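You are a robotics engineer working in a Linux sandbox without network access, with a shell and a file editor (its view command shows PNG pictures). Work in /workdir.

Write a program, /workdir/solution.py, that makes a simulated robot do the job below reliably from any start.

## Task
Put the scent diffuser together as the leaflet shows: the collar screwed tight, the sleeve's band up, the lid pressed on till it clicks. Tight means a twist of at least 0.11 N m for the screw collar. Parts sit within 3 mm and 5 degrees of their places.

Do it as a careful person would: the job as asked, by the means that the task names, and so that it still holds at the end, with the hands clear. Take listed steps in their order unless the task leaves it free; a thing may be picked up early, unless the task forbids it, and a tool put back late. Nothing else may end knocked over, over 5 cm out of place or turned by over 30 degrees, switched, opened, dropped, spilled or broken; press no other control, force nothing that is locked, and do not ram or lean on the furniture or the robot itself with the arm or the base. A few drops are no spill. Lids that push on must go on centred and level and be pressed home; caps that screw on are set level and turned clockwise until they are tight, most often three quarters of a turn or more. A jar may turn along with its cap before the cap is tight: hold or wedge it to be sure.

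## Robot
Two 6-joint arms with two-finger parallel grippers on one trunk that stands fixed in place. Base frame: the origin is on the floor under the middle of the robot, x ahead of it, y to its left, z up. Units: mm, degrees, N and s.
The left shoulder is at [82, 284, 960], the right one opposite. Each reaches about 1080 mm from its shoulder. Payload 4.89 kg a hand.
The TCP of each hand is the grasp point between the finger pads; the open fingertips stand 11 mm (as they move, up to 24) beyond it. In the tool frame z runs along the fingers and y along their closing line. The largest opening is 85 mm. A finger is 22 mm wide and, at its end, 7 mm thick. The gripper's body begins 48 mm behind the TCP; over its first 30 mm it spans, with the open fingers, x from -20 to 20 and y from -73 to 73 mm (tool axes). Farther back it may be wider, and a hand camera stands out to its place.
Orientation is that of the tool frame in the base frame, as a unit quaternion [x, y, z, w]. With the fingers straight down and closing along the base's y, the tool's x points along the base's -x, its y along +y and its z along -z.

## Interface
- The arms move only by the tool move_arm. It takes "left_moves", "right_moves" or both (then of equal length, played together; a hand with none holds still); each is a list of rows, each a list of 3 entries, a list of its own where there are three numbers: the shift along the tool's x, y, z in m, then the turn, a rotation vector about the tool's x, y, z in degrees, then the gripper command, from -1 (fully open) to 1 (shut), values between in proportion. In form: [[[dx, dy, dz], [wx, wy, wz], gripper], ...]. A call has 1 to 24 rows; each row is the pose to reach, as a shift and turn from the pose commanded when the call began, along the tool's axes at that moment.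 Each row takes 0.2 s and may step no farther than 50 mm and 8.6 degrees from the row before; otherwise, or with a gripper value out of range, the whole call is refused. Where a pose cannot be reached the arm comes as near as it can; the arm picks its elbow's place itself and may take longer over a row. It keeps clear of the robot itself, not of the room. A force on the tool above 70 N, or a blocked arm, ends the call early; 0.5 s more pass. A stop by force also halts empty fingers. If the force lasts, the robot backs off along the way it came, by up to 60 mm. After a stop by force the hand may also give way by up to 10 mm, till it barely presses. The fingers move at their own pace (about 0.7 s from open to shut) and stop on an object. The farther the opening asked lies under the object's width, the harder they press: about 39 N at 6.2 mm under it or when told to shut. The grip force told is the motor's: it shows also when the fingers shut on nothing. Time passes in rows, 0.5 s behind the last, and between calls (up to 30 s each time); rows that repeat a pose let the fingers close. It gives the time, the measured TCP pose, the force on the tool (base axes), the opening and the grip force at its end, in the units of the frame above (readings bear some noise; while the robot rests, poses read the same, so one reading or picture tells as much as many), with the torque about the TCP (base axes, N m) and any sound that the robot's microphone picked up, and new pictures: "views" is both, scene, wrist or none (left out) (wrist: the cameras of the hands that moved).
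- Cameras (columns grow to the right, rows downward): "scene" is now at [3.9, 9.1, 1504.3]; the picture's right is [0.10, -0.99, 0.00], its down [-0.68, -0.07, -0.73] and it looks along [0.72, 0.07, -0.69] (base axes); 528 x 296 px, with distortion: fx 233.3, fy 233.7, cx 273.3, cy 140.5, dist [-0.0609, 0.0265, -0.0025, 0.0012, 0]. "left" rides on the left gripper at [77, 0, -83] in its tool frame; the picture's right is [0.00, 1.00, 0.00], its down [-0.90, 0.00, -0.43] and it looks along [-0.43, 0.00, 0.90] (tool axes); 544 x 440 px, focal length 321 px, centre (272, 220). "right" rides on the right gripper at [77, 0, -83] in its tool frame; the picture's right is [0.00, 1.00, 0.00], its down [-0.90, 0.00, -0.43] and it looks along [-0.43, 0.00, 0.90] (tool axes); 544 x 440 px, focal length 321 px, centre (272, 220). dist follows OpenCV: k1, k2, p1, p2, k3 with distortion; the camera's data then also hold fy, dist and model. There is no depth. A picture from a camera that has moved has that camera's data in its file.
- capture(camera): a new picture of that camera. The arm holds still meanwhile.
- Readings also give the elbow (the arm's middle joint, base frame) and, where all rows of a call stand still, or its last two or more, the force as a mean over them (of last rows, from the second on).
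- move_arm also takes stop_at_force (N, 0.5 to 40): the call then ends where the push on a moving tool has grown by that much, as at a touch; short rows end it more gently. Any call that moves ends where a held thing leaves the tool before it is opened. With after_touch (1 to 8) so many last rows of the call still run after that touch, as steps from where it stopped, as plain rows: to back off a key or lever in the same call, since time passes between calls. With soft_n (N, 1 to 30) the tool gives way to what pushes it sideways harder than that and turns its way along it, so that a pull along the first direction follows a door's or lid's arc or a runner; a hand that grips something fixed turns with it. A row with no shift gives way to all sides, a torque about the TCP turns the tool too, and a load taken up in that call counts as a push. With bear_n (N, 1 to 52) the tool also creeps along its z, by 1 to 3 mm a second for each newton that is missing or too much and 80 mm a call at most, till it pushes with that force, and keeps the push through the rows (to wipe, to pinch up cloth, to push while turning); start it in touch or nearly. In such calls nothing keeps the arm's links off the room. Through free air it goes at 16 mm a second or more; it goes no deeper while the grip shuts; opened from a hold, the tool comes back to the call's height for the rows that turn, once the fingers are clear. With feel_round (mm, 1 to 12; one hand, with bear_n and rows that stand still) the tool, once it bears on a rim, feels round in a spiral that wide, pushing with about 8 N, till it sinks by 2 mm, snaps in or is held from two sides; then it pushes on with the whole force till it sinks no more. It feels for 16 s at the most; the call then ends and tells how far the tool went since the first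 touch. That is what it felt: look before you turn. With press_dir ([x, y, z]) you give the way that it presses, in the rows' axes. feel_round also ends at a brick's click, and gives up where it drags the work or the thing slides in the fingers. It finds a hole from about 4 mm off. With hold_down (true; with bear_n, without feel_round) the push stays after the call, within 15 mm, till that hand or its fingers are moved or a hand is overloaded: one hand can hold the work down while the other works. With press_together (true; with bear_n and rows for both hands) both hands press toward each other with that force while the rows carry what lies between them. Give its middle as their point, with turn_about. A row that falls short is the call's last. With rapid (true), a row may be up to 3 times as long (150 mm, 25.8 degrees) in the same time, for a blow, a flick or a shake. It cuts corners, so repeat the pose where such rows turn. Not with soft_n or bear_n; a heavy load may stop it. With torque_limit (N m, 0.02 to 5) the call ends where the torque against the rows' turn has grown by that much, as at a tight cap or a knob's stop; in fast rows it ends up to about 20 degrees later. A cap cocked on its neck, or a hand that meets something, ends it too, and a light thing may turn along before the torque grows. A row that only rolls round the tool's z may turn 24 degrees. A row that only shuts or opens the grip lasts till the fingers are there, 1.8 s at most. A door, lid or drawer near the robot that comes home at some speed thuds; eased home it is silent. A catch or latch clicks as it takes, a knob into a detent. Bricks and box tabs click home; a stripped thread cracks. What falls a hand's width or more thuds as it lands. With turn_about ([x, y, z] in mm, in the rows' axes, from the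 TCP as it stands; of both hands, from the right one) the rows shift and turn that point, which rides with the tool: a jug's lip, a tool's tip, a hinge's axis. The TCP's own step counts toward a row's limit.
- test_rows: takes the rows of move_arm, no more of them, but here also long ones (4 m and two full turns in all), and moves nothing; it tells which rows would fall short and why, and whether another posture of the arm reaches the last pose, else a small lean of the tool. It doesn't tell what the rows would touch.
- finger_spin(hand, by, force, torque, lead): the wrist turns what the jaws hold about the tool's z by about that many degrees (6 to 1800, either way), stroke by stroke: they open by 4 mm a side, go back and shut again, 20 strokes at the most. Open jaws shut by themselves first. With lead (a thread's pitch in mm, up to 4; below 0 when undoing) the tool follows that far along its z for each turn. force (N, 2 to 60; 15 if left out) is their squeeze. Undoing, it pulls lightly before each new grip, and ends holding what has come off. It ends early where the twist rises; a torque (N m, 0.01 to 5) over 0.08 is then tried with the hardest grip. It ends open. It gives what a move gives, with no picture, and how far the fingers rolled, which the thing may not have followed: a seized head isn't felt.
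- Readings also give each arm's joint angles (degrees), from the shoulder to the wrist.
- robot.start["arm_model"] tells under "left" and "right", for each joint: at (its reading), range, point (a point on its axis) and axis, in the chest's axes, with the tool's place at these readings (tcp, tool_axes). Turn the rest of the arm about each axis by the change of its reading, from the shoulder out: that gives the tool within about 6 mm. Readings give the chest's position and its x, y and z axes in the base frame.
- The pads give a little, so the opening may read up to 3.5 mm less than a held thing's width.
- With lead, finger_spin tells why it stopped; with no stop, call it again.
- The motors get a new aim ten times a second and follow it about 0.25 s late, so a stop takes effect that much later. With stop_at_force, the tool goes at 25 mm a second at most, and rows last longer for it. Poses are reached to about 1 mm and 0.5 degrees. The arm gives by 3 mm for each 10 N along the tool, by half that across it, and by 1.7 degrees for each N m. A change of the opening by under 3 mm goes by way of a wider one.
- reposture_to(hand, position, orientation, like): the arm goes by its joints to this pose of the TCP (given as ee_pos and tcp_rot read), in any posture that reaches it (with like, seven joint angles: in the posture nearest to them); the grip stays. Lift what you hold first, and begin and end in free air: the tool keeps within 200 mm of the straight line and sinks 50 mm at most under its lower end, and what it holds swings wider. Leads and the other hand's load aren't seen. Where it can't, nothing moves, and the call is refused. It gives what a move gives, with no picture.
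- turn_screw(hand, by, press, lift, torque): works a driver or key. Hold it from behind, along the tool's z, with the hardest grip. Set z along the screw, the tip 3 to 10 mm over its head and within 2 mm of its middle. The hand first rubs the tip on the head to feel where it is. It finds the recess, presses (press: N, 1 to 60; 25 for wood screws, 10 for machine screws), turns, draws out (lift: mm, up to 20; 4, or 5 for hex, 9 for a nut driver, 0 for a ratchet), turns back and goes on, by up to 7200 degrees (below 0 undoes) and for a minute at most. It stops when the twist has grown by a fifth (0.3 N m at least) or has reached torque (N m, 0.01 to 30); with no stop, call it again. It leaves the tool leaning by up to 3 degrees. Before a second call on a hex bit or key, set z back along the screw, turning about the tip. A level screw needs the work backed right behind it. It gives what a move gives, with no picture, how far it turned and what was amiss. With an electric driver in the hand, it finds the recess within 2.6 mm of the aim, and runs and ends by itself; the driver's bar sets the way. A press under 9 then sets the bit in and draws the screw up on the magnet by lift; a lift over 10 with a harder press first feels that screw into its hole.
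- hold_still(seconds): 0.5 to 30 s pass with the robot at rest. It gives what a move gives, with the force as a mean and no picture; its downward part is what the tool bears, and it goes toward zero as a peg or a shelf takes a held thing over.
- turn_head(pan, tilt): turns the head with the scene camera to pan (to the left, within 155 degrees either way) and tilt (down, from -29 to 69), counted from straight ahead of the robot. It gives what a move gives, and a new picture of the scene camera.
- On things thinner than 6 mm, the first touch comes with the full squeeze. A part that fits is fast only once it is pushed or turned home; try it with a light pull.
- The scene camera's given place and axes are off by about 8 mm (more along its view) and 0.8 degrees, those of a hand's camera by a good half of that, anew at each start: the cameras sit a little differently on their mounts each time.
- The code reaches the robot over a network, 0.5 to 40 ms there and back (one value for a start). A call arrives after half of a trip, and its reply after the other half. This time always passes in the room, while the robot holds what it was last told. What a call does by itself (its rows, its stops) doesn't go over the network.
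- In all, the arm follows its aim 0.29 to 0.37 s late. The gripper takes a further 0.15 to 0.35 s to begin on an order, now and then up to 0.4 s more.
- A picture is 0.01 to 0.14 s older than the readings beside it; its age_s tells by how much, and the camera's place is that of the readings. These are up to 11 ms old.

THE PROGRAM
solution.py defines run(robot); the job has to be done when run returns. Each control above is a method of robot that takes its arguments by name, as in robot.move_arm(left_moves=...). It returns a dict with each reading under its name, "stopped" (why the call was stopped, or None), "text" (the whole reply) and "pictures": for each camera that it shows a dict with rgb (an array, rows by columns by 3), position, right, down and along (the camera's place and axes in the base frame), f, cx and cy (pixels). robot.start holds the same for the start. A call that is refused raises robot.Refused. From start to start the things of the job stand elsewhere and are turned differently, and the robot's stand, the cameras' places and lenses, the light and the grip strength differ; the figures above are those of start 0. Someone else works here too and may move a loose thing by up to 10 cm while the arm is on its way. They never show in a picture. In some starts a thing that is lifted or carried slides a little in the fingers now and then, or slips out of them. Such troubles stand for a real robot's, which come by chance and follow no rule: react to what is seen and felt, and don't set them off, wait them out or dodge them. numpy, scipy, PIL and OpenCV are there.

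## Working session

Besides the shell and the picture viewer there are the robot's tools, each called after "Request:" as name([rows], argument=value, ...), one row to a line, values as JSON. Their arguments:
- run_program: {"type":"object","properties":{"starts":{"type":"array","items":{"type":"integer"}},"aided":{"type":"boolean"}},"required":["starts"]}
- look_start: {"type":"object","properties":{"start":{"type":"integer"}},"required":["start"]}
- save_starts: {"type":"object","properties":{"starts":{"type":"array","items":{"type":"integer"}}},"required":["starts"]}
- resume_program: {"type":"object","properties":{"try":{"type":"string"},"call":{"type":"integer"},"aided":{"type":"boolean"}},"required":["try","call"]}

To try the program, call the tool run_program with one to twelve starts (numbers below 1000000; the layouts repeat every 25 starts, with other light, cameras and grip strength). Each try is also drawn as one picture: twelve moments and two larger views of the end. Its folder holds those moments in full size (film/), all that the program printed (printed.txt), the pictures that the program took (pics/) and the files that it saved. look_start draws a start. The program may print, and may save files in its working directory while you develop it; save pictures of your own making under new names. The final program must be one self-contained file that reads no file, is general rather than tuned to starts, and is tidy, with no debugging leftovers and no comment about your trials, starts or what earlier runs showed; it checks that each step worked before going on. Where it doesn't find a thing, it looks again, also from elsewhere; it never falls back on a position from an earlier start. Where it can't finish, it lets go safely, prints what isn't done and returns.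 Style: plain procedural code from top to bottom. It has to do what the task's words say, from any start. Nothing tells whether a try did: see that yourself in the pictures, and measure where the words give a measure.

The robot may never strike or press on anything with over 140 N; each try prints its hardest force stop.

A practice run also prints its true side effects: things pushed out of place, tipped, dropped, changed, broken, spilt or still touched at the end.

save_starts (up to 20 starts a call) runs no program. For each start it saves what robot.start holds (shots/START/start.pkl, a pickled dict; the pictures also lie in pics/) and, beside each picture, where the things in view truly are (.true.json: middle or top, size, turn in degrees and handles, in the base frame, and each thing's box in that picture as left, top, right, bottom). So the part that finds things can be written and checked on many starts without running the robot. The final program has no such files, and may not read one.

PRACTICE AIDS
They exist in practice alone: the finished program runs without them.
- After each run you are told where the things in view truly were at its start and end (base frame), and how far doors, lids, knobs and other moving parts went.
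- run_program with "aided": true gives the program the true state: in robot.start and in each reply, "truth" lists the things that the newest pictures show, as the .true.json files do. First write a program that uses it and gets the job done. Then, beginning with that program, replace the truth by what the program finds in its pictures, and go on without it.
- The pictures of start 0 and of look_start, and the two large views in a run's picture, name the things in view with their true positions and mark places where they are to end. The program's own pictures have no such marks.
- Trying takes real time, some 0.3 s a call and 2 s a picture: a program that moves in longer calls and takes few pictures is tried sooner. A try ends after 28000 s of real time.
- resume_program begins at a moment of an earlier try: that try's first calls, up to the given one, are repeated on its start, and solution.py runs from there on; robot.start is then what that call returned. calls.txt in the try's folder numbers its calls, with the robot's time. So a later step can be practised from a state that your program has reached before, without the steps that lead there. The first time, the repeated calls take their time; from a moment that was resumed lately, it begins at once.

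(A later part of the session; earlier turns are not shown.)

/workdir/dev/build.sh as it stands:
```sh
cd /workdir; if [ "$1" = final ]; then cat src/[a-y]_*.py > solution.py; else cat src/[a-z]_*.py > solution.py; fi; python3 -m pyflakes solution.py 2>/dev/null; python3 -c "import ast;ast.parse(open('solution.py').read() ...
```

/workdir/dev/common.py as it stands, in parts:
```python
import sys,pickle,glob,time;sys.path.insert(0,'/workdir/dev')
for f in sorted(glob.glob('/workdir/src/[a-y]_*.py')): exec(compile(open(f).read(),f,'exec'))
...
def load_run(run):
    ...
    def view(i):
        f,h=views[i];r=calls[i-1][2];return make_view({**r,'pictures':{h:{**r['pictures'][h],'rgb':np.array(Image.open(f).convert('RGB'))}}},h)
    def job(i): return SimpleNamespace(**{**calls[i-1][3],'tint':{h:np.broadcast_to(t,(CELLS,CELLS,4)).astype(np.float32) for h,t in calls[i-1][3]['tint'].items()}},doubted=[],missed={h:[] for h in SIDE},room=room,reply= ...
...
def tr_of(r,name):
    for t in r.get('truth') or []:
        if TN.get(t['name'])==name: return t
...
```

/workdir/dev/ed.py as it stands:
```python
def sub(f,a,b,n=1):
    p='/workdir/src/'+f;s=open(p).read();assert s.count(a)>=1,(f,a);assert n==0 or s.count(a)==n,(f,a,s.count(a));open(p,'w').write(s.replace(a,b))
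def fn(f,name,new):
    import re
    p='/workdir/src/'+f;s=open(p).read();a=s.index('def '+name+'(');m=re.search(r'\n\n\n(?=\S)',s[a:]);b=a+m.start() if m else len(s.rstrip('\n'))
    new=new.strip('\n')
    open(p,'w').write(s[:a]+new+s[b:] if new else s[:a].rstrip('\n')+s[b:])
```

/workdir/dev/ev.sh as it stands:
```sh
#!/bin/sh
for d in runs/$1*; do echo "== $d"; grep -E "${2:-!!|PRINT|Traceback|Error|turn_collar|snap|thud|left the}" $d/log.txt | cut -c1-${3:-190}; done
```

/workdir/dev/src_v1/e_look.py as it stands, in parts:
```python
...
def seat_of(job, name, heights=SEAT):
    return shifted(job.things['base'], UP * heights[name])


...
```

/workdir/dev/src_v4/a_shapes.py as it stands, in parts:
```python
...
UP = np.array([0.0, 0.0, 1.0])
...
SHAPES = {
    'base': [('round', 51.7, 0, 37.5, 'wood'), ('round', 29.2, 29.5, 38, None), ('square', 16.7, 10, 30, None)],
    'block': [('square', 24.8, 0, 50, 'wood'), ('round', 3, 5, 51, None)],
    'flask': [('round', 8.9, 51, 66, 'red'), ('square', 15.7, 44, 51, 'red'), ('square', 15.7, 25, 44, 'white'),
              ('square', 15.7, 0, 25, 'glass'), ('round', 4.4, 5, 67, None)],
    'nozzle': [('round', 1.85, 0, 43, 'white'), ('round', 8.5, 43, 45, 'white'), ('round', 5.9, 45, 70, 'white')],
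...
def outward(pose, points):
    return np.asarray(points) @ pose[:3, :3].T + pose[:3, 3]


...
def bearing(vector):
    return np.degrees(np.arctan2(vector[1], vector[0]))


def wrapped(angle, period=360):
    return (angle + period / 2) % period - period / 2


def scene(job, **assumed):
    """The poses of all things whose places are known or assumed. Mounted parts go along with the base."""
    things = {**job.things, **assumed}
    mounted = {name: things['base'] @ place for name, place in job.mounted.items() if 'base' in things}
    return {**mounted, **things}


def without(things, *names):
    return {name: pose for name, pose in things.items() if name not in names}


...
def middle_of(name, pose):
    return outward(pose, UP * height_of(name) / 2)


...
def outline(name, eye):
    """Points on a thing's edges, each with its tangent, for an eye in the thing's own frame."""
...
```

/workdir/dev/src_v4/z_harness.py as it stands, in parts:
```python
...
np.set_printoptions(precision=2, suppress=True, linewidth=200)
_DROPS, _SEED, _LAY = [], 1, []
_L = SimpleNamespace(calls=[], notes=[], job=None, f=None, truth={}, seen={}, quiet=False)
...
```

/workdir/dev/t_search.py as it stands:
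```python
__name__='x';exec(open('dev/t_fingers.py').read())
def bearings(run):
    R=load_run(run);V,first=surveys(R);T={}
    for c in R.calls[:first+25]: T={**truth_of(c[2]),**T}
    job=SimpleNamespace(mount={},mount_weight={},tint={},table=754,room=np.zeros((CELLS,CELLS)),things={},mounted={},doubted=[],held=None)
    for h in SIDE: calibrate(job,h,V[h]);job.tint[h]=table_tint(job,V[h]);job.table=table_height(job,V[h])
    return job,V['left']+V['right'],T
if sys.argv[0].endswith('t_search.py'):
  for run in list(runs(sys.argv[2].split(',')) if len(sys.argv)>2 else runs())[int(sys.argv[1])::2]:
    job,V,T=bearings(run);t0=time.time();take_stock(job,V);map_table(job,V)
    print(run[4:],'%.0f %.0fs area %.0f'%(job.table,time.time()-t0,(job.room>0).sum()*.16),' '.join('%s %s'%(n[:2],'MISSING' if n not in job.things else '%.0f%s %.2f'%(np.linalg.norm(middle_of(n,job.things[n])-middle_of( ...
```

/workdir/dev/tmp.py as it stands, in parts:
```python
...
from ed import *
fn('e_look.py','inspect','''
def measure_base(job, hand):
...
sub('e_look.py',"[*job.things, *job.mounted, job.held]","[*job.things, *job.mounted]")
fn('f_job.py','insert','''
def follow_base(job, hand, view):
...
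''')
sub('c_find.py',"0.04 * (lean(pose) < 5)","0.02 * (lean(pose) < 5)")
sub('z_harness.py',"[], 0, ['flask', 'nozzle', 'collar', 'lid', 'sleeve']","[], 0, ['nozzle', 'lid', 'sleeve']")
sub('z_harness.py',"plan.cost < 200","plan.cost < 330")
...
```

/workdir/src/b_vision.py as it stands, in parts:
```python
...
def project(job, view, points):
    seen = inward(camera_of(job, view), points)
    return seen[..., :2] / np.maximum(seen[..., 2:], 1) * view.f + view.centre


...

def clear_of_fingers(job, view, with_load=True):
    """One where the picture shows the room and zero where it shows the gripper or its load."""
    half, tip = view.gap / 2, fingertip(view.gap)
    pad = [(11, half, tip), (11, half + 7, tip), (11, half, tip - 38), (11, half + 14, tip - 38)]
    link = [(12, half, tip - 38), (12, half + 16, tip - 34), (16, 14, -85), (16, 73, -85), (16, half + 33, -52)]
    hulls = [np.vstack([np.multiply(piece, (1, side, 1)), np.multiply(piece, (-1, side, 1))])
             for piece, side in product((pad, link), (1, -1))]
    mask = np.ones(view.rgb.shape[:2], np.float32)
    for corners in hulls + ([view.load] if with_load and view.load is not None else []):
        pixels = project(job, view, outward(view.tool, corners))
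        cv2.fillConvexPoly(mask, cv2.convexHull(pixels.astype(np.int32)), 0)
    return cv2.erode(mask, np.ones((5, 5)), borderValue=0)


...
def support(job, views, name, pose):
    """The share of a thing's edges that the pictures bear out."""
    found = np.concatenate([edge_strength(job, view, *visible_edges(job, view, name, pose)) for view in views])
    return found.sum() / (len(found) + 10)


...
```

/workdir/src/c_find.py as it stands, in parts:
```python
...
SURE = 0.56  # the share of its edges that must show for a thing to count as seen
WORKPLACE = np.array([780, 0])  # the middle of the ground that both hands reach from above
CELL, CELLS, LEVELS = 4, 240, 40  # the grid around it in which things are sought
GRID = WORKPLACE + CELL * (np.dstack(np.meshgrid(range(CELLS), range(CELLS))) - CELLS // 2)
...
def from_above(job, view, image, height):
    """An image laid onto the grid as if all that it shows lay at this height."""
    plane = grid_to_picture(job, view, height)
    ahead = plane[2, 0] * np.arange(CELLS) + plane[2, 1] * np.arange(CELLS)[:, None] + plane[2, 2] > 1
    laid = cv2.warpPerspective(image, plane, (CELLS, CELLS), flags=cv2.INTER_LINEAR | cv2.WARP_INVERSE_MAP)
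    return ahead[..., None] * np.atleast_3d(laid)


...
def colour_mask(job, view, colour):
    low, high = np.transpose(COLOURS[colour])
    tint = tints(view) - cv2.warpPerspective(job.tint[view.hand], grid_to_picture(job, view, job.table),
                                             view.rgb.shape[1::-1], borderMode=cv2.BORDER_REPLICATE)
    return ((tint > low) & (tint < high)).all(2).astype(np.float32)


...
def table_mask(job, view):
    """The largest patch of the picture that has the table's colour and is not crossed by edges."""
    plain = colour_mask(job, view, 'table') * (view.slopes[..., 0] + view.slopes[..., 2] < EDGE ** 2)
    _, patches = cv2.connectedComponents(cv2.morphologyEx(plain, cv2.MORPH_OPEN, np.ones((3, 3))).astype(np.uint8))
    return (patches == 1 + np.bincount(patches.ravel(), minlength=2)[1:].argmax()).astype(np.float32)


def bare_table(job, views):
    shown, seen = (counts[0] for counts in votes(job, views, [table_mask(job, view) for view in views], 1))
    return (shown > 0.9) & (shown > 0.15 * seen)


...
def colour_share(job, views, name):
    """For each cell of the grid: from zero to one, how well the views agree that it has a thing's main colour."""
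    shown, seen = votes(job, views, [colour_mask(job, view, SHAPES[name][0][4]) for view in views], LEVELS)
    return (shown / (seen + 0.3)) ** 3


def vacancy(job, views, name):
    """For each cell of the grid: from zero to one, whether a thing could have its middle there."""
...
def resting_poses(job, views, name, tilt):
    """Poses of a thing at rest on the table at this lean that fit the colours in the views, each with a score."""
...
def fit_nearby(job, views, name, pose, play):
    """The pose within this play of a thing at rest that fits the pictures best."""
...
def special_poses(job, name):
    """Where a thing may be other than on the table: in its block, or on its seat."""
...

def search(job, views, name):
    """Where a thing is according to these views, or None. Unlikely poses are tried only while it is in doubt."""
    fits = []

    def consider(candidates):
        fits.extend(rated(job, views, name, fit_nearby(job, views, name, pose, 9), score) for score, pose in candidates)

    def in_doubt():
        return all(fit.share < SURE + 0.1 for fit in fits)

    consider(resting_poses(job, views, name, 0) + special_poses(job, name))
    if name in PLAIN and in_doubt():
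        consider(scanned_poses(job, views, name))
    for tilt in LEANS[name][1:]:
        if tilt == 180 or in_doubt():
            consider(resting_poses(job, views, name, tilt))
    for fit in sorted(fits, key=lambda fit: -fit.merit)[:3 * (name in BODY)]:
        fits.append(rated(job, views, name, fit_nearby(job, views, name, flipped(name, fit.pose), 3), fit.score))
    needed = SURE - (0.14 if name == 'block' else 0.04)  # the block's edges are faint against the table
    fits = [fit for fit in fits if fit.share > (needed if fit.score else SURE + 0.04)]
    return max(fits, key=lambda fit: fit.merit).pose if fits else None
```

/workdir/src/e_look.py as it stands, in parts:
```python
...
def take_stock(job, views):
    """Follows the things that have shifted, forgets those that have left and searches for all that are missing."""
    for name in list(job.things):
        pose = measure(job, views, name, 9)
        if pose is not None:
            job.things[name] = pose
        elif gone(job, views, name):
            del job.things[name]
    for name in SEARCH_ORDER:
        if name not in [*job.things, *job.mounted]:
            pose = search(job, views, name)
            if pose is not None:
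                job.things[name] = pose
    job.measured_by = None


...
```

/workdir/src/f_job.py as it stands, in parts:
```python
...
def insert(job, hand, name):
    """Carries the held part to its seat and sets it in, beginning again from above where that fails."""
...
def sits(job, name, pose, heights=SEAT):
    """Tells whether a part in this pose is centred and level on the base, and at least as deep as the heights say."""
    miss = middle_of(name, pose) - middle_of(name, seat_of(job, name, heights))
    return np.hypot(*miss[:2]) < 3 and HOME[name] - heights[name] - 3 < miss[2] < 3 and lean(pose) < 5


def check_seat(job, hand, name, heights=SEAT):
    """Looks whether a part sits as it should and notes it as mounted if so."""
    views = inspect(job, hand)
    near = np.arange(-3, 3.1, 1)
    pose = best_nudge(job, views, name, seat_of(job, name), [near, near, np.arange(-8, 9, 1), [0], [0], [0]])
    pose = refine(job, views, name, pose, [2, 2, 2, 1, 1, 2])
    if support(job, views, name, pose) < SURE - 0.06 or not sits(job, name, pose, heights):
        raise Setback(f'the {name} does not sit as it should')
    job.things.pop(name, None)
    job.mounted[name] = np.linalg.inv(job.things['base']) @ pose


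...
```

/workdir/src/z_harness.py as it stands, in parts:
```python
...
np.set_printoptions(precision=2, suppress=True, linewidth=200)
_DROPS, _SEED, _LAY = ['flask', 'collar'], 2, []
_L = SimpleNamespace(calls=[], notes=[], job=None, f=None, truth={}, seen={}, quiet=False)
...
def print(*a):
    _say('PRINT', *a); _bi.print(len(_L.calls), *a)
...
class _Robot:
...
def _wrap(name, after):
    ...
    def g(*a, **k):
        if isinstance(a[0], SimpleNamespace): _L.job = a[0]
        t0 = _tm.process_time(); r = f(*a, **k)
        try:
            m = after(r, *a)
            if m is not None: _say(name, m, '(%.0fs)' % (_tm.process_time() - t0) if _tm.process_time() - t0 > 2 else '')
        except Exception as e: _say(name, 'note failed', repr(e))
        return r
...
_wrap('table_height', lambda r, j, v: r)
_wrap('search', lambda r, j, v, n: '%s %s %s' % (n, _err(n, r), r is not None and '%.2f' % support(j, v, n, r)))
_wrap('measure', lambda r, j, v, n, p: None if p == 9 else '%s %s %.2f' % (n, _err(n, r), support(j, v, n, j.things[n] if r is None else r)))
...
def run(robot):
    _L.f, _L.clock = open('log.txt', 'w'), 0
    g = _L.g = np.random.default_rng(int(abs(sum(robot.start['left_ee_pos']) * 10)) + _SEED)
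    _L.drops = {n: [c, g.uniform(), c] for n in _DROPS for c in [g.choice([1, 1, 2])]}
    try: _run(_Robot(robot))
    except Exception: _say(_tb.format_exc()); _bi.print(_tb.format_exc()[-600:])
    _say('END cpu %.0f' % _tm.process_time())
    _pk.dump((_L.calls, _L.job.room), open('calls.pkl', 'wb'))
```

```bash
cd /workdir && sh dev/ev.sh 034_start102 '.' 150 | head -70; cat dev/t_fingers.py; cat dev/ed.py
```

```text
== runs/034_start102
 15    25 PRINT Setback: the pictures of the table do not agree
 30    53 PRINT Setback: the pictures of the table do not agree
 45    82 PRINT Setback: the pictures of the table do not agree
 61   111 table_height 746.8499999999999 
 76   140 table_height 738.8499999999999 
 76   140 search base [-0.1 -0.  -1.4] lean 0.0/0 yaw -0.4 0.83 (20s)
 76   140 search sleeve [-0.7  0.1  0.3] lean 0.0/0 0.86 (15s)
 76   140 search lid [-0.8 -0.3  0.2] lean 0.0/0 0.79 (11s)
 76   140 search block [-0.1 -0.2 -0.4] lean 0.0/0 yaw 0.3 0.69 (11s)
 76   140 search flask [-0.4 -0.2 -0.2] lean 0.0/0 yaw -0.1 0.79 (5s)
 76   140 search collar None False (3s)
 76   140 search nozzle [-0.  -0.2  0.4] lean 0.0/0 0.77 
 84   186 calibrate_on_parts right [-0.63 -2.05  4.3   0.1  -0.06 -0.21] ba[ 0.1  0.1 -0.6] sl[ 0.  -0.1  0.6] li[-0.5 -0.2  0.4] bl[ 1.   0.2 -0.2] f
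 95   211 calibrate_on_parts left [ 0.16 -2.83  4.03  0.16 -0.05 -0.16] ba[-0.1  0.  -0.4] sl[-0.7  0.2  0.8] li[-0.3 -0.3  0.2] bl[ 0.2 -0.4  0.2] fl
 95   211 plan_mounting flask ('right', 32, 49, 0) 
101   227 measure base [-0.3 -0.1 -0.6] lean 0.0/0 yaw -0.6 0.79 
107   237 measure flask [ 0.3 -0.1 -0.8] lean 0.0/0 yaw 0.9 0.82 
109   241 measure flask [ 0.3 -0.1 -0.9] lean 0.0/0 yaw 0.7 0.84 
116   252 pick_up flask [-0.3  0.5 -0.9] lean 0.3/0 yaw 0.4 gap 31.9 
116   252 INJECT flask row 2 of 8 call 1
118   257 !! TRUTH flask slid [ 25.3   2.  -11.4] to [759.0, -50.0, 813.0] tilt 1 -> 51 down [-0. -0.  1.]
119   258 PRINT Setback: the flask has slipped and hangs askew
122   264 follow_slide flask True [ 9.3 -1.6 -1.3] lean 0.1/50 yaw -3.3 0.56 
128   272    call right [691.5, -23.6, 816.6] F [0.6, -0.3, 0.3] T [0.02, -0.01, 0.03] gap 17.8  the force on the tool changed by 
130   275 set_down done 
143   296 search flask [-0.3  0.5  0.1] lean 90.4/90 yaw -25.1 0.81 (12s)
143   296 search collar [0.  0.6 0.3] lean 0.0/0 0.91 
151   327 search flask [-0.1  0.6 -0. ] lean 91.9/90 yaw 3.7 0.81 (12s)
151   327 examine flask [-0.1  0.6 -0. ] lean 91.9/90 yaw 3.7 (13s)
151   327 plan_mounting flask None 
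151   327 plan_stopover flask ('left', 58, -1, -5, array([768., 189., 755.]), array([-0., -1.,  0.])) (1s)
157   356 measure flask [ 0.1  0.3 -0.2] lean 92.0/90 yaw -0.1 0.82 
159   361 measure flask [ 0.   0.3 -0.2] lean 92.1/90 yaw -0.1 0.85 
162   368 pick_up flask [ 0.   0.3 -0.2] lean 92.1/90 yaw 1.2 gap 32.1 
166   376 follow_slide flask False [-0.3  0.   0.3] lean 89.9/88 yaw 12.4 0.79 
172   384    call left [768.2, 146.0, 772.7] F [0.5, -0.2, 0.9] T [0.04, -0.01, -0.02] gap 32.1  the force on the tool changed by 
174   388 set_down done 
183   404 search flask None False 
183   404 PRINT Setback: the flask is not where it was
198   433 search flask None False (2s)
212   462 search flask [0.3 0.4 0.1] lean 90.1/90 yaw 4.9 0.82 (15s)
222   502 search flask None False 
222   502 PRINT Setback: the flask is not where it was
238   529 search flask None False (2s)
252   558 search flask [ 1.  15.8 -1.1] lean 91.5/90 yaw -33.2 0.69 (15s)
261   597 search flask None False 
261   597 PRINT Setback: the flask is not where it was
276   622 search flask None False (2s)
289   651 search flask [ 0.4  0.4 -0.3] lean 90.3/90 yaw 13.8 0.81 (18s)
300   695 search flask None False 
300   695 PRINT Setback: the flask is not where it was
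315   720 search flask None False (2s)
328   749 search flask [ 1.2 15.2 -0.8] lean 93.3/90 yaw -4.6 0.68 (12s)
339   787 search flask None False 
339   787 PRINT Setback: the flask is not where it was
352   810 search flask None False (2s)
367   841 search flask [ 0.4  0.5 -0.1] lean 90.1/90 yaw 5.4 0.81 (16s)
379   884 search flask None False 
379   884 PRINT Setback: the flask is not where it was
396   911 search flask None False (2s)
411   942 search flask [ 3.  -0.  -1.3] lean 89.1/90 yaw 23.7 0.59 (12s)
422   980 search flask None False 
422   980 PRINT Setback: the flask is not where it was
439  1007 search flask None False (2s)
453  1037 search flask [ 1.2 15.4 -1.3] lean 92.4/90 yaw -6.5 0.69 (14s)
463  1076 search flask None False 
463  1076 PRINT Setback: the flask is not where it was
479  1102 search flask None False (2s)
495  1134 search flask [ 0.4  0.6 -0. ] lean 89.5/90 yaw -26.6 0.81 (16s)
exec(open('dev/common.py').read())
def runs(pats=('018','023','024','025','027','028','029','034')):
    seen=set()
    for p in pats:
        for run in sorted(glob.glob('runs/'+p+'*')):
            S=run.split('start')[1]
            if S in seen or not os.path.exists(run+'/calls.pkl') or not os.path.exists(run+'/pics'): continue
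            seen.add(S);yield run[5:]
def surveys(R):
    first=min(i for i,c in enumerate(R.calls,1) if c[3] and len(c[3]['tint'])==2)
    return {h:[R.view(i) for i in sorted(R.views) if i<first and R.views[i][1]==h] for h in SIDE},first
def fview(views):
    v=SimpleNamespace(**vars(views[0]));v.tone=np.mean([w.tone for w in views],0);v.slopes=np.mean([w.slopes for w in views],0)
    v.given=np.linalg.inv(v.tool)@v.given;v.tool=np.eye(4);return v
if __name__=='__main__':
  out=[]
  for run in runs():
    try: R=load_run(run);V,first=surveys(R)
    except Exception as e: print(run,repr(e));continue
    st=[c[3] for c in R.calls if c[3] and len(c[3].get('level',()))==2]
    for h in SIDE:
        job=SimpleNamespace(mount={h:np.eye(4)},mount_weight={});calibrate(job,h,V[h])
        v=fview(V[h]);v.rgb=None
        out.append((run,h,v,job.mount[h],job.mount_weight[h],st[0]['mount'][h] if st else None))
  pickle.dump(out,open('/tmp/fing.pkl','wb'));print(len(out))
def sub(f,a,b,n=1):
    p='/workdir/src/'+f;s=open(p).read();assert s.count(a)>=1,(f,a);assert n==0 or s.count(a)==n,(f,a,s.count(a));open(p,'w').write(s.replace(a,b))
def fn(f,name,new):
    import re
    p='/workdir/src/'+f;s=open(p).read();a=s.index('def '+name+'(');m=re.search(r'\n\n\n(?=\S)',s[a:]);b=a+m.start() if m else len(s.rstrip('\n'))
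    new=new.strip('\n')
    open(p,'w').write(s[:a]+new+s[b:] if new else s[:a].rstrip('\n')+s[b:])
```

```bash
cd /workdir && cp -r src dev/src_v5 && python3 - <<'E'
import sys;sys.path.insert(0,'/workdir/dev')
from ed import *
sub('f_job.py',"""    if support(job, views, name, pose) < SURE - 0.06 or not sits(job, name, pose, heights):
""","""    if support(job, views, name, pose) < SURE_ON_SEAT[name] or not sits(job, name, pose, heights):
        job.doubted.append((name, seat_of(job, name)))
""")
sub('c_find.py',"""WORKPLACE = np""","""SURE_ON_SEAT = {'flask': 0.55, 'nozzle': 0.64, 'collar': 0.62, 'sleeve': 0.55, 'lid': 0.45}  # the seat has edges too
WORKPLACE = np""")
sub('c_find.py',"def search(job, views, name):","def search(job, views, name, hints=()):")
sub('c_find.py',"resting_poses(job, views, name, 0) + special_poses(job, name))","resting_poses(job, views, name, 0) + special_poses(job, name) + [(0, pose) for pose in hints])")
sub('e_look.py',"    pose = search(job, views, name)\n    if pose is None:\n        job.doubted","    pose = search(job, views, name, [supposed])\n    if pose is None:\n        job.doubted")
sub('z_harness.py',"_wrap('search', lambda r, j, v, n:","_wrap('search', lambda r, j, v, n, *a:")
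sub('z_harness.py',"['flask', 'collar'], 2, []","[], 1, []")
E
cat > dev/t_noz.py <<'E'
exec(open('dev/common.py').read())
R=load_run('034_start97')
ends=[156,175,193,214,238,260,275,288,300,312,345,358,368,382,396]
for e in ends:
    idx=[k for k in sorted(R.views) if k<=e][-5:]
    V=[R.view(k) for k in idx];job=R.job(e);job.things.pop('nozzle',None)
    t=[tr_of(R.calls[k-1][2],'nozzle') for k in idx];t=[x for x in t if x]
    c=np.array(t[0]['centre']) if t else np.array([810,-53,750.])
    cand=resting_poses(job,V,'nozzle',96)
    tp=R.job(321).things['nozzle'] if e<331 else R.job(407).things['nozzle']
    print(e,V[0].hand,len(t),'true support %.2f'%support(job,V,'nozzle',fit_nearby(job,V,'nozzle',tp,3)),'vac %.2f'%vacancy(job,V,'nozzle')[tuple(((c[:2]-GRID[0,0])/CELL).astype(int)[::-1])],[(round(s,2),*(middle_of('nozzle',p)-c)[:2].round().astype(int).tolist(),int(wrapped(bearing(p[:,2])-bearing(tp[:,2])))) for s,p in cand][:8],flush=True)
E
python3 dev/t_noz.py
```

```text
156 right 5 true support 0.59 vac 1.00 [(np.float32(0.5), -130, 125, 176), (np.float32(0.48), -130, 109, -163), (np.float32(0.51), -126, 105, -143), (np.float32(0.49), -118, 97, -123), (np.float32(0.49), -114, 93, -103), (np.float32(0.51), -110, 93, -83), (np.float32(0.53), -102, 97, -63), (np.float32(0.49), -94, 97, -43)]
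175 right 5 true support 0.62 vac 1.00 [(np.float32(0.49), -130, 125, 176), (np.float32(0.48), -130, 113, -163), (np.float32(0.51), -126, 105, -143), (np.float32(0.51), -122, 101, -123), (np.float32(0.48), -114, 93, -103), (np.float32(0.52), -110, 93, -83), (np.float32(0.51), -102, 97, -63), (np.float32(0.46), -94, 97, -43)]
193 right 5 true support 0.63 vac 1.00 [(np.float32(0.49), -130, 125, 176), (np.float32(0.48), -130, 113, -163), (np.float32(0.51), -126, 105, -143), (np.float32(0.49), -122, 105, -123), (np.float32(0.49), -114, 93, -103), (np.float32(0.51), -110, 93, -83), (np.float32(0.55), -102, 97, -63), (np.float32(0.49), -94, 97, -43)]
214 right 4 true support 0.62 vac 1.00 [(np.float32(0.4), -130, 129, 176), (np.float32(0.39), -126, 129, -163), (np.float32(0.38), -126, 125, -143), (np.float32(0.35), -118, 121, -123), (np.float32(0.31), -114, 113, -103), (np.float32(0.38), -62, 117, -83), (np.float32(0.4), -58, 121, -63), (np.float32(0.39), -54, 125, -43)]
238 left 5 true support 0.61 vac 1.00 [(np.float32(0.46), -126, 105, 176), (np.float32(0.44), -126, 105, -163), (np.float32(0.44), -122, 97, -143), (np.float32(0.44), -114, 89, -123), (np.float32(0.39), -106, 89, -103), (np.float32(0.42), -110, 93, -83), (np.float32(0.45), -102, 93, -63), (np.float32(0.43), -94, 97, -43)]
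260 left 5 true support 0.61 vac 1.00 [(np.float32(0.47), -126, 105, 176), (np.float32(0.43), -126, 101, -163), (np.float32(0.42), -126, 105, -143), (np.float32(0.42), -118, 93, -123), (np.float32(0.43), -110, 89, -103), (np.float32(0.45), -106, 89, -83), (np.float32(0.49), -102, 93, -63), (np.float32(0.5), -94, 97, -43)]
275 right 5 true support 0.60 vac 1.00 [(np.float32(0.41), -118, 145, 176), (np.float32(0.41), -118, 137, -163), (np.float32(0.34), -118, 129, -143), (np.float32(0.32), -114, 121, -123), (np.float32(0.28), -102, 181, -83), (np.float32(0.32), -98, 185, -63), (np.float32(0.3), -90, 189, -43), (np.float32(0.41), -74, 137, -23)]
288 right 5 true support 0.62 vac 1.00 [(np.float32(0.51), -130, 117, 176), (np.float32(0.5), -126, 109, -163), (np.float32(0.51), -122, 101, -143), (np.float32(0.48), -118, 93, -123), (np.float32(0.48), -114, 93, -103), (np.float32(0.47), -110, 93, -83), (np.float32(0.5), -102, 97, -63), (np.float32(0.47), -94, 97, -43)]
300 right 5 true support 0.72 vac 1.00 [(np.float32(0.43), -126, 109, 176), (np.float32(0.41), -122, 97, -163), (np.float32(0.4), -122, 97, -143), (np.float32(0.41), -118, 93, -123), (np.float32(0.45), -118, 101, -103), (np.float32(0.48), -110, 97, -83), (np.float32(0.49), -102, 97, -63), (np.float32(0.49), -94, 97, -43)]
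312 right 5 true support 0.58 vac 1.00 [(np.float32(0.61), -34, 1, 176), (np.float32(0.67), -38, -7, -163), (np.float32(0.6), -30, -11, -143), (np.float32(0.53), -26, -15, -123), (np.float32(0.46), -14, -19, -103), (np.float32(0.45), -10, -19, -83), (np.float32(0.48), -2, -15, -63), (np.float32(0.52), 2, -11, -43)]
345 right 5 true support 0.61 vac 1.00 [(np.float32(0.46), -130, 131, 177), (np.float32(0.48), -130, 127, -162), (np.float32(0.52), -126, 115, -142), (np.float32(0.55), -122, 107, -122), (np.float32(0.52), -118, 103, -102), (np.float32(0.5), -110, 103, -82), (np.float32(0.48), -102, 103, -62), (np.float32(0.41), -98, 103, -42)]
358 left 5 true support 0.60 vac 1.00 [(np.float32(0.47), 154, -177, 177), (np.float32(0.48), 154, -185, -162), (np.float32(0.39), 158, -189, -142), (np.float32(0.34), 162, -193, -122), (np.float32(0.3), 170, -193, -102), (np.float32(0.27), 182, -193, -82), (np.float32(0.26), 186, -189, -62), (np.float32(0.24), 186, -189, -42)]
368 left 5 true support 0.62 vac 1.00 [(np.float32(0.49), -130, 119, 177), (np.float32(0.52), -130, 111, -162), (np.float32(0.52), -126, 103, -142), (np.float32(0.48), -122, 99, -122), (np.float32(0.46), -118, 103, -102), (np.float32(0.47), -110, 95, -82), (np.float32(0.47), -102, 103, -62), (np.float32(0.43), -94, 99, -42)]
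382 left 5 true support 0.61 vac 1.00 [(np.float32(0.37), 234, -121, 177), (np.float32(0.31), 234, -129, -162), (np.float32(0.28), 234, -129, -142), (np.float32(0.25), 242, -133, -122), (np.float32(0.31), 242, -105, 97), (np.float32(0.41), 242, -105, 117), (np.float32(0.41), 238, -109, 137), (np.float32(0.42), 234, -113, 157)]
396 left 5 true support 0.68 vac 1.00 [(np.float32(0.58), -34, -1, 177), (np.float32(0.64), -30, -9, -162), (np.float32(0.57), -26, -13, -142), (np.float32(0.49), -22, -17, -122), (np.float32(0.44), -14, -21, -102), (np.float32(0.44), -6, -21, -82), (np.float32(0.46), -2, -17, -62), (np.float32(0.48), 6, -13, -42)]
```

```bash
cd /workdir && python3 - <<'E'
import sys;sys.path.insert(0,'/workdir/dev')
from ed import *
fn('c_find.py','votes','''
def votes(job, views, masks, levels, things):
    """For each cell of the grid: how many views show it within their masks, and how many show it at all.

    Where a view shows one of the given things, it does not count."""
    counts = np.zeros((levels, CELLS, CELLS, 2), np.float32)
    for view, mask in zip(views, masks):
        clear = clear_of_fingers(job, view)
        for name, pose in things.items():
            blank_out(job, view, clear, outward(pose, outline(name, UP)[:, :3]))
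        image = np.dstack([mask * clear, clear])
        for level in range(levels):
            counts[level] += from_above(job, view, image, job.table + level * CELL)
    return counts[..., 0], counts[..., 1]
''')
sub('c_find.py',"[table_mask(job, view) for view in views], 1))","[table_mask(job, view) for view in views], 1, {}))")
sub('c_find.py',"""    shown, seen = votes(job, views, [colour_mask(job, view, SHAPES[name][0][4]) for view in views], LEVELS)
""","""    masks = [colour_mask(job, view, SHAPES[name][0][4]) for view in views]
    shown, seen = votes(job, views, masks, LEVELS, without(scene(job), name, 'block'))
""")
sub('b_vision.py',"""        pixels = project(job, view, outward(view.tool, corners))
        cv2.fillConvexPoly(mask, cv2.convexHull(pixels.astype(np.int32)), 0)
""","""        blank_out(job, view, mask, outward(view.tool, corners))
""")
sub('b_vision.py',"""def clear_of_fingers(""","""def blank_out(job, view, mask, points):
    cv2.fillConvexPoly(mask, cv2.convexHull(project(job, view, points).astype(np.int32)), 0)


def clear_of_fingers(""")
E
sed -i "s/\[(round(s,2),\(.*\) for s,p in cand\]\[:8\]/[(round(float(s),2),\1 for s,p in sorted(cand,key=lambda c:-c[0])][:5],len(cand),(lambda p:p is not None and (middle_of('nozzle',p)-c).round())(search(job,V,'nozzle'))/" dev/t_noz.py; python3 dev/t_noz.py; cat dev/t_loss.py
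```

```text
156 right 5 true support 0.59 vac 1.00 [(0.65, 6, 1, -3), (0.64, 6, -7, -23), (0.64, -34, -7, -163), (0.63, 6, 9, 16), (0.61, -34, 1, 176)] 40 [-0.  1.  2.]
175 right 5 true support 0.62 vac 1.00 [(0.65, 6, 1, -3), (0.64, 6, -7, -23), (0.63, -34, -7, -163), (0.62, 6, 9, 16), (0.61, -42, -7, -163)] 38 [-1.  1.  1.]
193 right 5 true support 0.63 vac 1.00 [(0.62, -38, -7, -163), (0.62, 6, 1, -3), (0.61, 2, 5, 16), (0.6, 6, -7, -23), (0.58, -34, 1, 176)] 42 [0. 0. 1.]
214 right 4 true support 0.62 vac 1.00 [(0.62, -30, -7, -163), (0.62, 10, -7, -23), (0.6, -34, 1, 176), (0.59, 10, 1, -3), (0.59, 2, 5, 16)] 42 [0. 1. 1.]
238 left 5 true support 0.61 vac 1.00 [(0.52, 10, 5, 16), (0.5, -26, -7, -163), (0.49, 6, -3, -3), (0.48, -34, -3, 176), (0.48, -38, -3, 176)] 36 [ 0.  0. -0.]
260 left 5 true support 0.61 vac 1.00 [(0.56, -38, -3, 176), (0.56, -30, -11, -163), (0.55, 10, 5, 16), (0.54, 10, -3, -3), (0.53, 6, -3, -3)] 37 [ 1. -0. -0.]
275 right 5 true support 0.60 vac 1.00 [(0.57, -30, -7, -163), (0.55, 2, 5, 16), (0.55, -30, 1, 176), (0.54, 6, 1, -3), (0.53, 6, -7, -23)] 38 [-1.  0. -0.]
288 right 5 true support 0.62 vac 1.00 [(0.62, -26, -7, -163), (0.6, 6, -7, -23), (0.59, 6, 5, 16), (0.57, 6, -3, -3), (0.57, -34, 1, 176)] 49 [0. 0. 1.]
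300 right 5 true support 0.72 vac 1.00 [(0.51, 10, 5, 16), (0.47, 6, -3, -3), (0.47, 214, 517, -23), (0.46, 218, 525, -3), (0.46, -34, -3, 176)] 34 [ 1. -1. -2.]
312 right 5 true support 0.58 vac 1.00 [(0.71, 2, 9, 16), (0.69, 2, 1, -3), (0.68, -42, -7, -163), (0.66, 2, -7, -23), (0.62, -46, -7, -163)] 37 [-1.  3. -1.]
345 right 5 true support 0.61 vac 1.00 [(0.65, 2, 7, 17), (0.63, -38, -1, 177), (0.62, -38, -9, -162), (0.6, 2, -1, -2), (0.58, 6, -9, -22)] 38 [0. 0. 1.]
358 left 5 true support 0.60 vac 1.00 [(0.68, 2, 7, 17), (0.67, -38, -9, -162), (0.67, -38, -1, 177), (0.66, 6, -1, -2), (0.63, 6, -9, -22)] 41 [-0.  0. -0.]
368 left 5 true support 0.62 vac 1.00 [(0.66, -34, -9, -162), (0.65, 6, 7, 17), (0.65, -34, -1, 177), (0.63, 6, -1, -2), (0.62, 6, -9, -22)] 43 [ 1. -0. -1.]
382 left 5 true support 0.61 vac 1.00 [(0.54, 10, 3, 17), (0.53, -30, -9, -162), (0.52, -34, 3, 157), (0.5, 6, -9, -22), (0.5, 10, -5, -2)] 31 [ 1. -1. -0.]
396 left 5 true support 0.68 vac 1.00 [(0.7, 2, 7, 17), (0.67, 6, -1, -2), (0.67, -38, -9, -162), (0.67, -38, -1, 177), (0.65, 2, -9, -22)] 35 [-0.  1. -1.]
exec(open('dev/common.py').read())
tot=0
for d in sorted(glob.glob('runs/0*')):
    if not os.path.exists(d+'/calls.pkl') or d[5:8]<(sys.argv[1] if len(sys.argv)>1 else '015'): continue
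    log=open(d+'/log.txt').read() if os.path.exists(d+'/log.txt') else ''
    if 'INJECT' in log: continue
    try: calls=pickle.load(open(d+'/calls.pkl','rb'))[0]
    except Exception: continue
    tot+=1
    for i,(n,k,r,st) in enumerate(calls):
        if n!='move_arm' or not st or not st.get('held'): continue
        h='left' if 'left_moves' in k else 'right';name=st['held']
        if r[h+'_finger_gap']<6 or 'left the tool' in str(r['stopped']):
            j=i
            while calls[j-1][3]['held']: j-=1
            t0=[tr_of(c[2],name) for c in calls[:j]];t0=[t for t in t0 if t][-1]
            later=[tr_of(c[2],name) for c in calls[i+1:i+14]];later=[t for t in later if t]
            a=np.array(calls[i-1][2].get(h+'_ee_pos'));b=np.array(r[h+'_ee_pos'])
            print(d[5:],i+1,name,'call',i-j+1,'grip %.0f'%calls[i-1][2][h+'_finger_force'],'tilt %.0f'%np.degrees(np.arccos(-tool_pose(r,h)[2,2])),'move',(b-a).round(0),'from',t0['centre'],'->',later and (np.array(later[-1]['centre'])-t0['centre']).round(0),later and later[-1]['tilt'],(r['stopped'] or '')[-30:],r.get('heard') or '')
print(tot,'runs')
```

```bash
cd /workdir && (python3 dev/t_search.py 0 034,029 > /tmp/ts0.txt 2>&1 & python3 dev/t_search.py 1 034,029 > /tmp/ts1.txt 2>&1; wait); cat /tmp/ts0.txt /tmp/ts1.txt
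```

```text
start100 740 22s area 2218 ba 1 0.80 sl 1 0.88 li 1 0.77 bl 1 0.78 fl 1 0.83 co 1 0.90 no 1 0.75
start102 740 51s area 2213 ba 0 0.85 sl 0 0.87 li 1 0.81 bl 1 0.73 fl 0 0.81 co 0 0.93 no 1 0.81
start96 740 19s area 2456 ba 1 0.82 sl 1 0.90 li 1 0.76 bl 1 0.67 fl 1 0.80 co 1 0.86 no 1 0.80
start98 738 19s area 2764 ba 2 0.81 sl 2 0.83 li 2 0.77 bl 3 0.68 fl 3 0.81 co 2 0.90 no 2 0.74
start84 738 30s area 2381 ba 2 0.78 sl 1 0.90 li 3 0.75 bl 3 0.65 fl 2 0.80 co 3 0.84 no 2 0.75
start86 740 30s area 2412 ba 1 0.78 sl 0 0.90 li 1 0.68 bl 2 0.52 fl 1 0.80 co 1 0.91 no 1 0.77
start88 740 33s area 2202 ba 1 0.74 sl 1 0.85 li 1 0.74 bl 1 0.63 fl 1 0.75 co 1 0.89 no 1 0.71
start90 740 22s area 2556 ba 1 0.79 sl 0 0.84 li 2 0.74 bl 2 0.68 fl 1 0.81 co 1 0.91 no 1 0.74
start92 738 33s area 2333 ba 2 0.78 sl 1 0.85 li 1 0.67 bl 1 0.59 fl 1 0.80 co 1 0.86 no 1 0.73
start94 740 35s area 2306 ba 0 0.85 sl 1 0.88 li 1 0.81 bl 1 0.74 fl 1 0.86 co 1 0.93 no 1 0.81
start101 740 36s area 1900 ba 1 0.81 sl 1 0.90 li 1 0.68 bl 1 0.62 fl 1 0.78 co 1 0.92 no 1 0.79
start103 740 32s area 2179 ba 1 0.79 sl 1 0.86 li 2 0.72 bl 2 0.67 fl 2 0.79 co 2 0.89 no 1 0.76
start97 738 18s area 2480 ba 2 0.81 sl 1 0.91 li 3 0.75 bl 3 0.69 fl 3 0.84 co 2 0.88 no 2 0.81
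start99 738 18s area 2604 ba 2 0.82 sl 0 0.88 li 1 0.80 bl 2 0.72 fl 1 0.82 co 1 0.89 no 1 0.78
start85 740 20s area 2418 ba 1 0.81 sl 1 0.86 li 1 0.78 bl 1 0.70 fl 1 0.82 co 1 0.92 no 0 0.78
start87 738 20s area 2548 ba 2 0.84 sl 1 0.88 li 1 0.81 bl 1 0.73 fl 1 0.83 co 2 0.91 no 1 0.82
start89 740 31s area 2515 ba 1 0.79 sl 1 0.85 li 2 0.72 bl 2 0.63 fl 1 0.82 co 1 0.89 no 1 0.79
start91 738 21s area 2433 ba 2 0.86 sl 1 0.90 li 1 0.81 bl 1 0.71 fl 1 0.84 co 1 0.93 no 1 0.83
start93 738 22s area 2215 ba 2 0.76 sl 2 0.86 li 3 0.69 bl 4 0.70 fl 2 0.80 co 3 0.77 no 2 0.68
start95 736 23s area 2119 ba 4 0.81 sl 3 0.88 li 3 0.79 bl 3 0.69 fl 3 0.84 co 3 0.87 no 2 0.82
```

```bash
cd /workdir && python3 - <<'E'
import sys;sys.path.insert(0,'/workdir/dev')
from ed import *
sub('z_harness.py',"[], 1, []","['nozzle', 'any'], 3, []")
sub('z_harness.py',"for n in _DROPS for c in","for n in [str(g.choice(['flask', 'collar', 'sleeve', 'lid'])) if n == 'any' else n for n in _DROPS] for c in")
E
sh dev/build.sh && python3 -c "import solution"
```

```text
1720 solution.py
```

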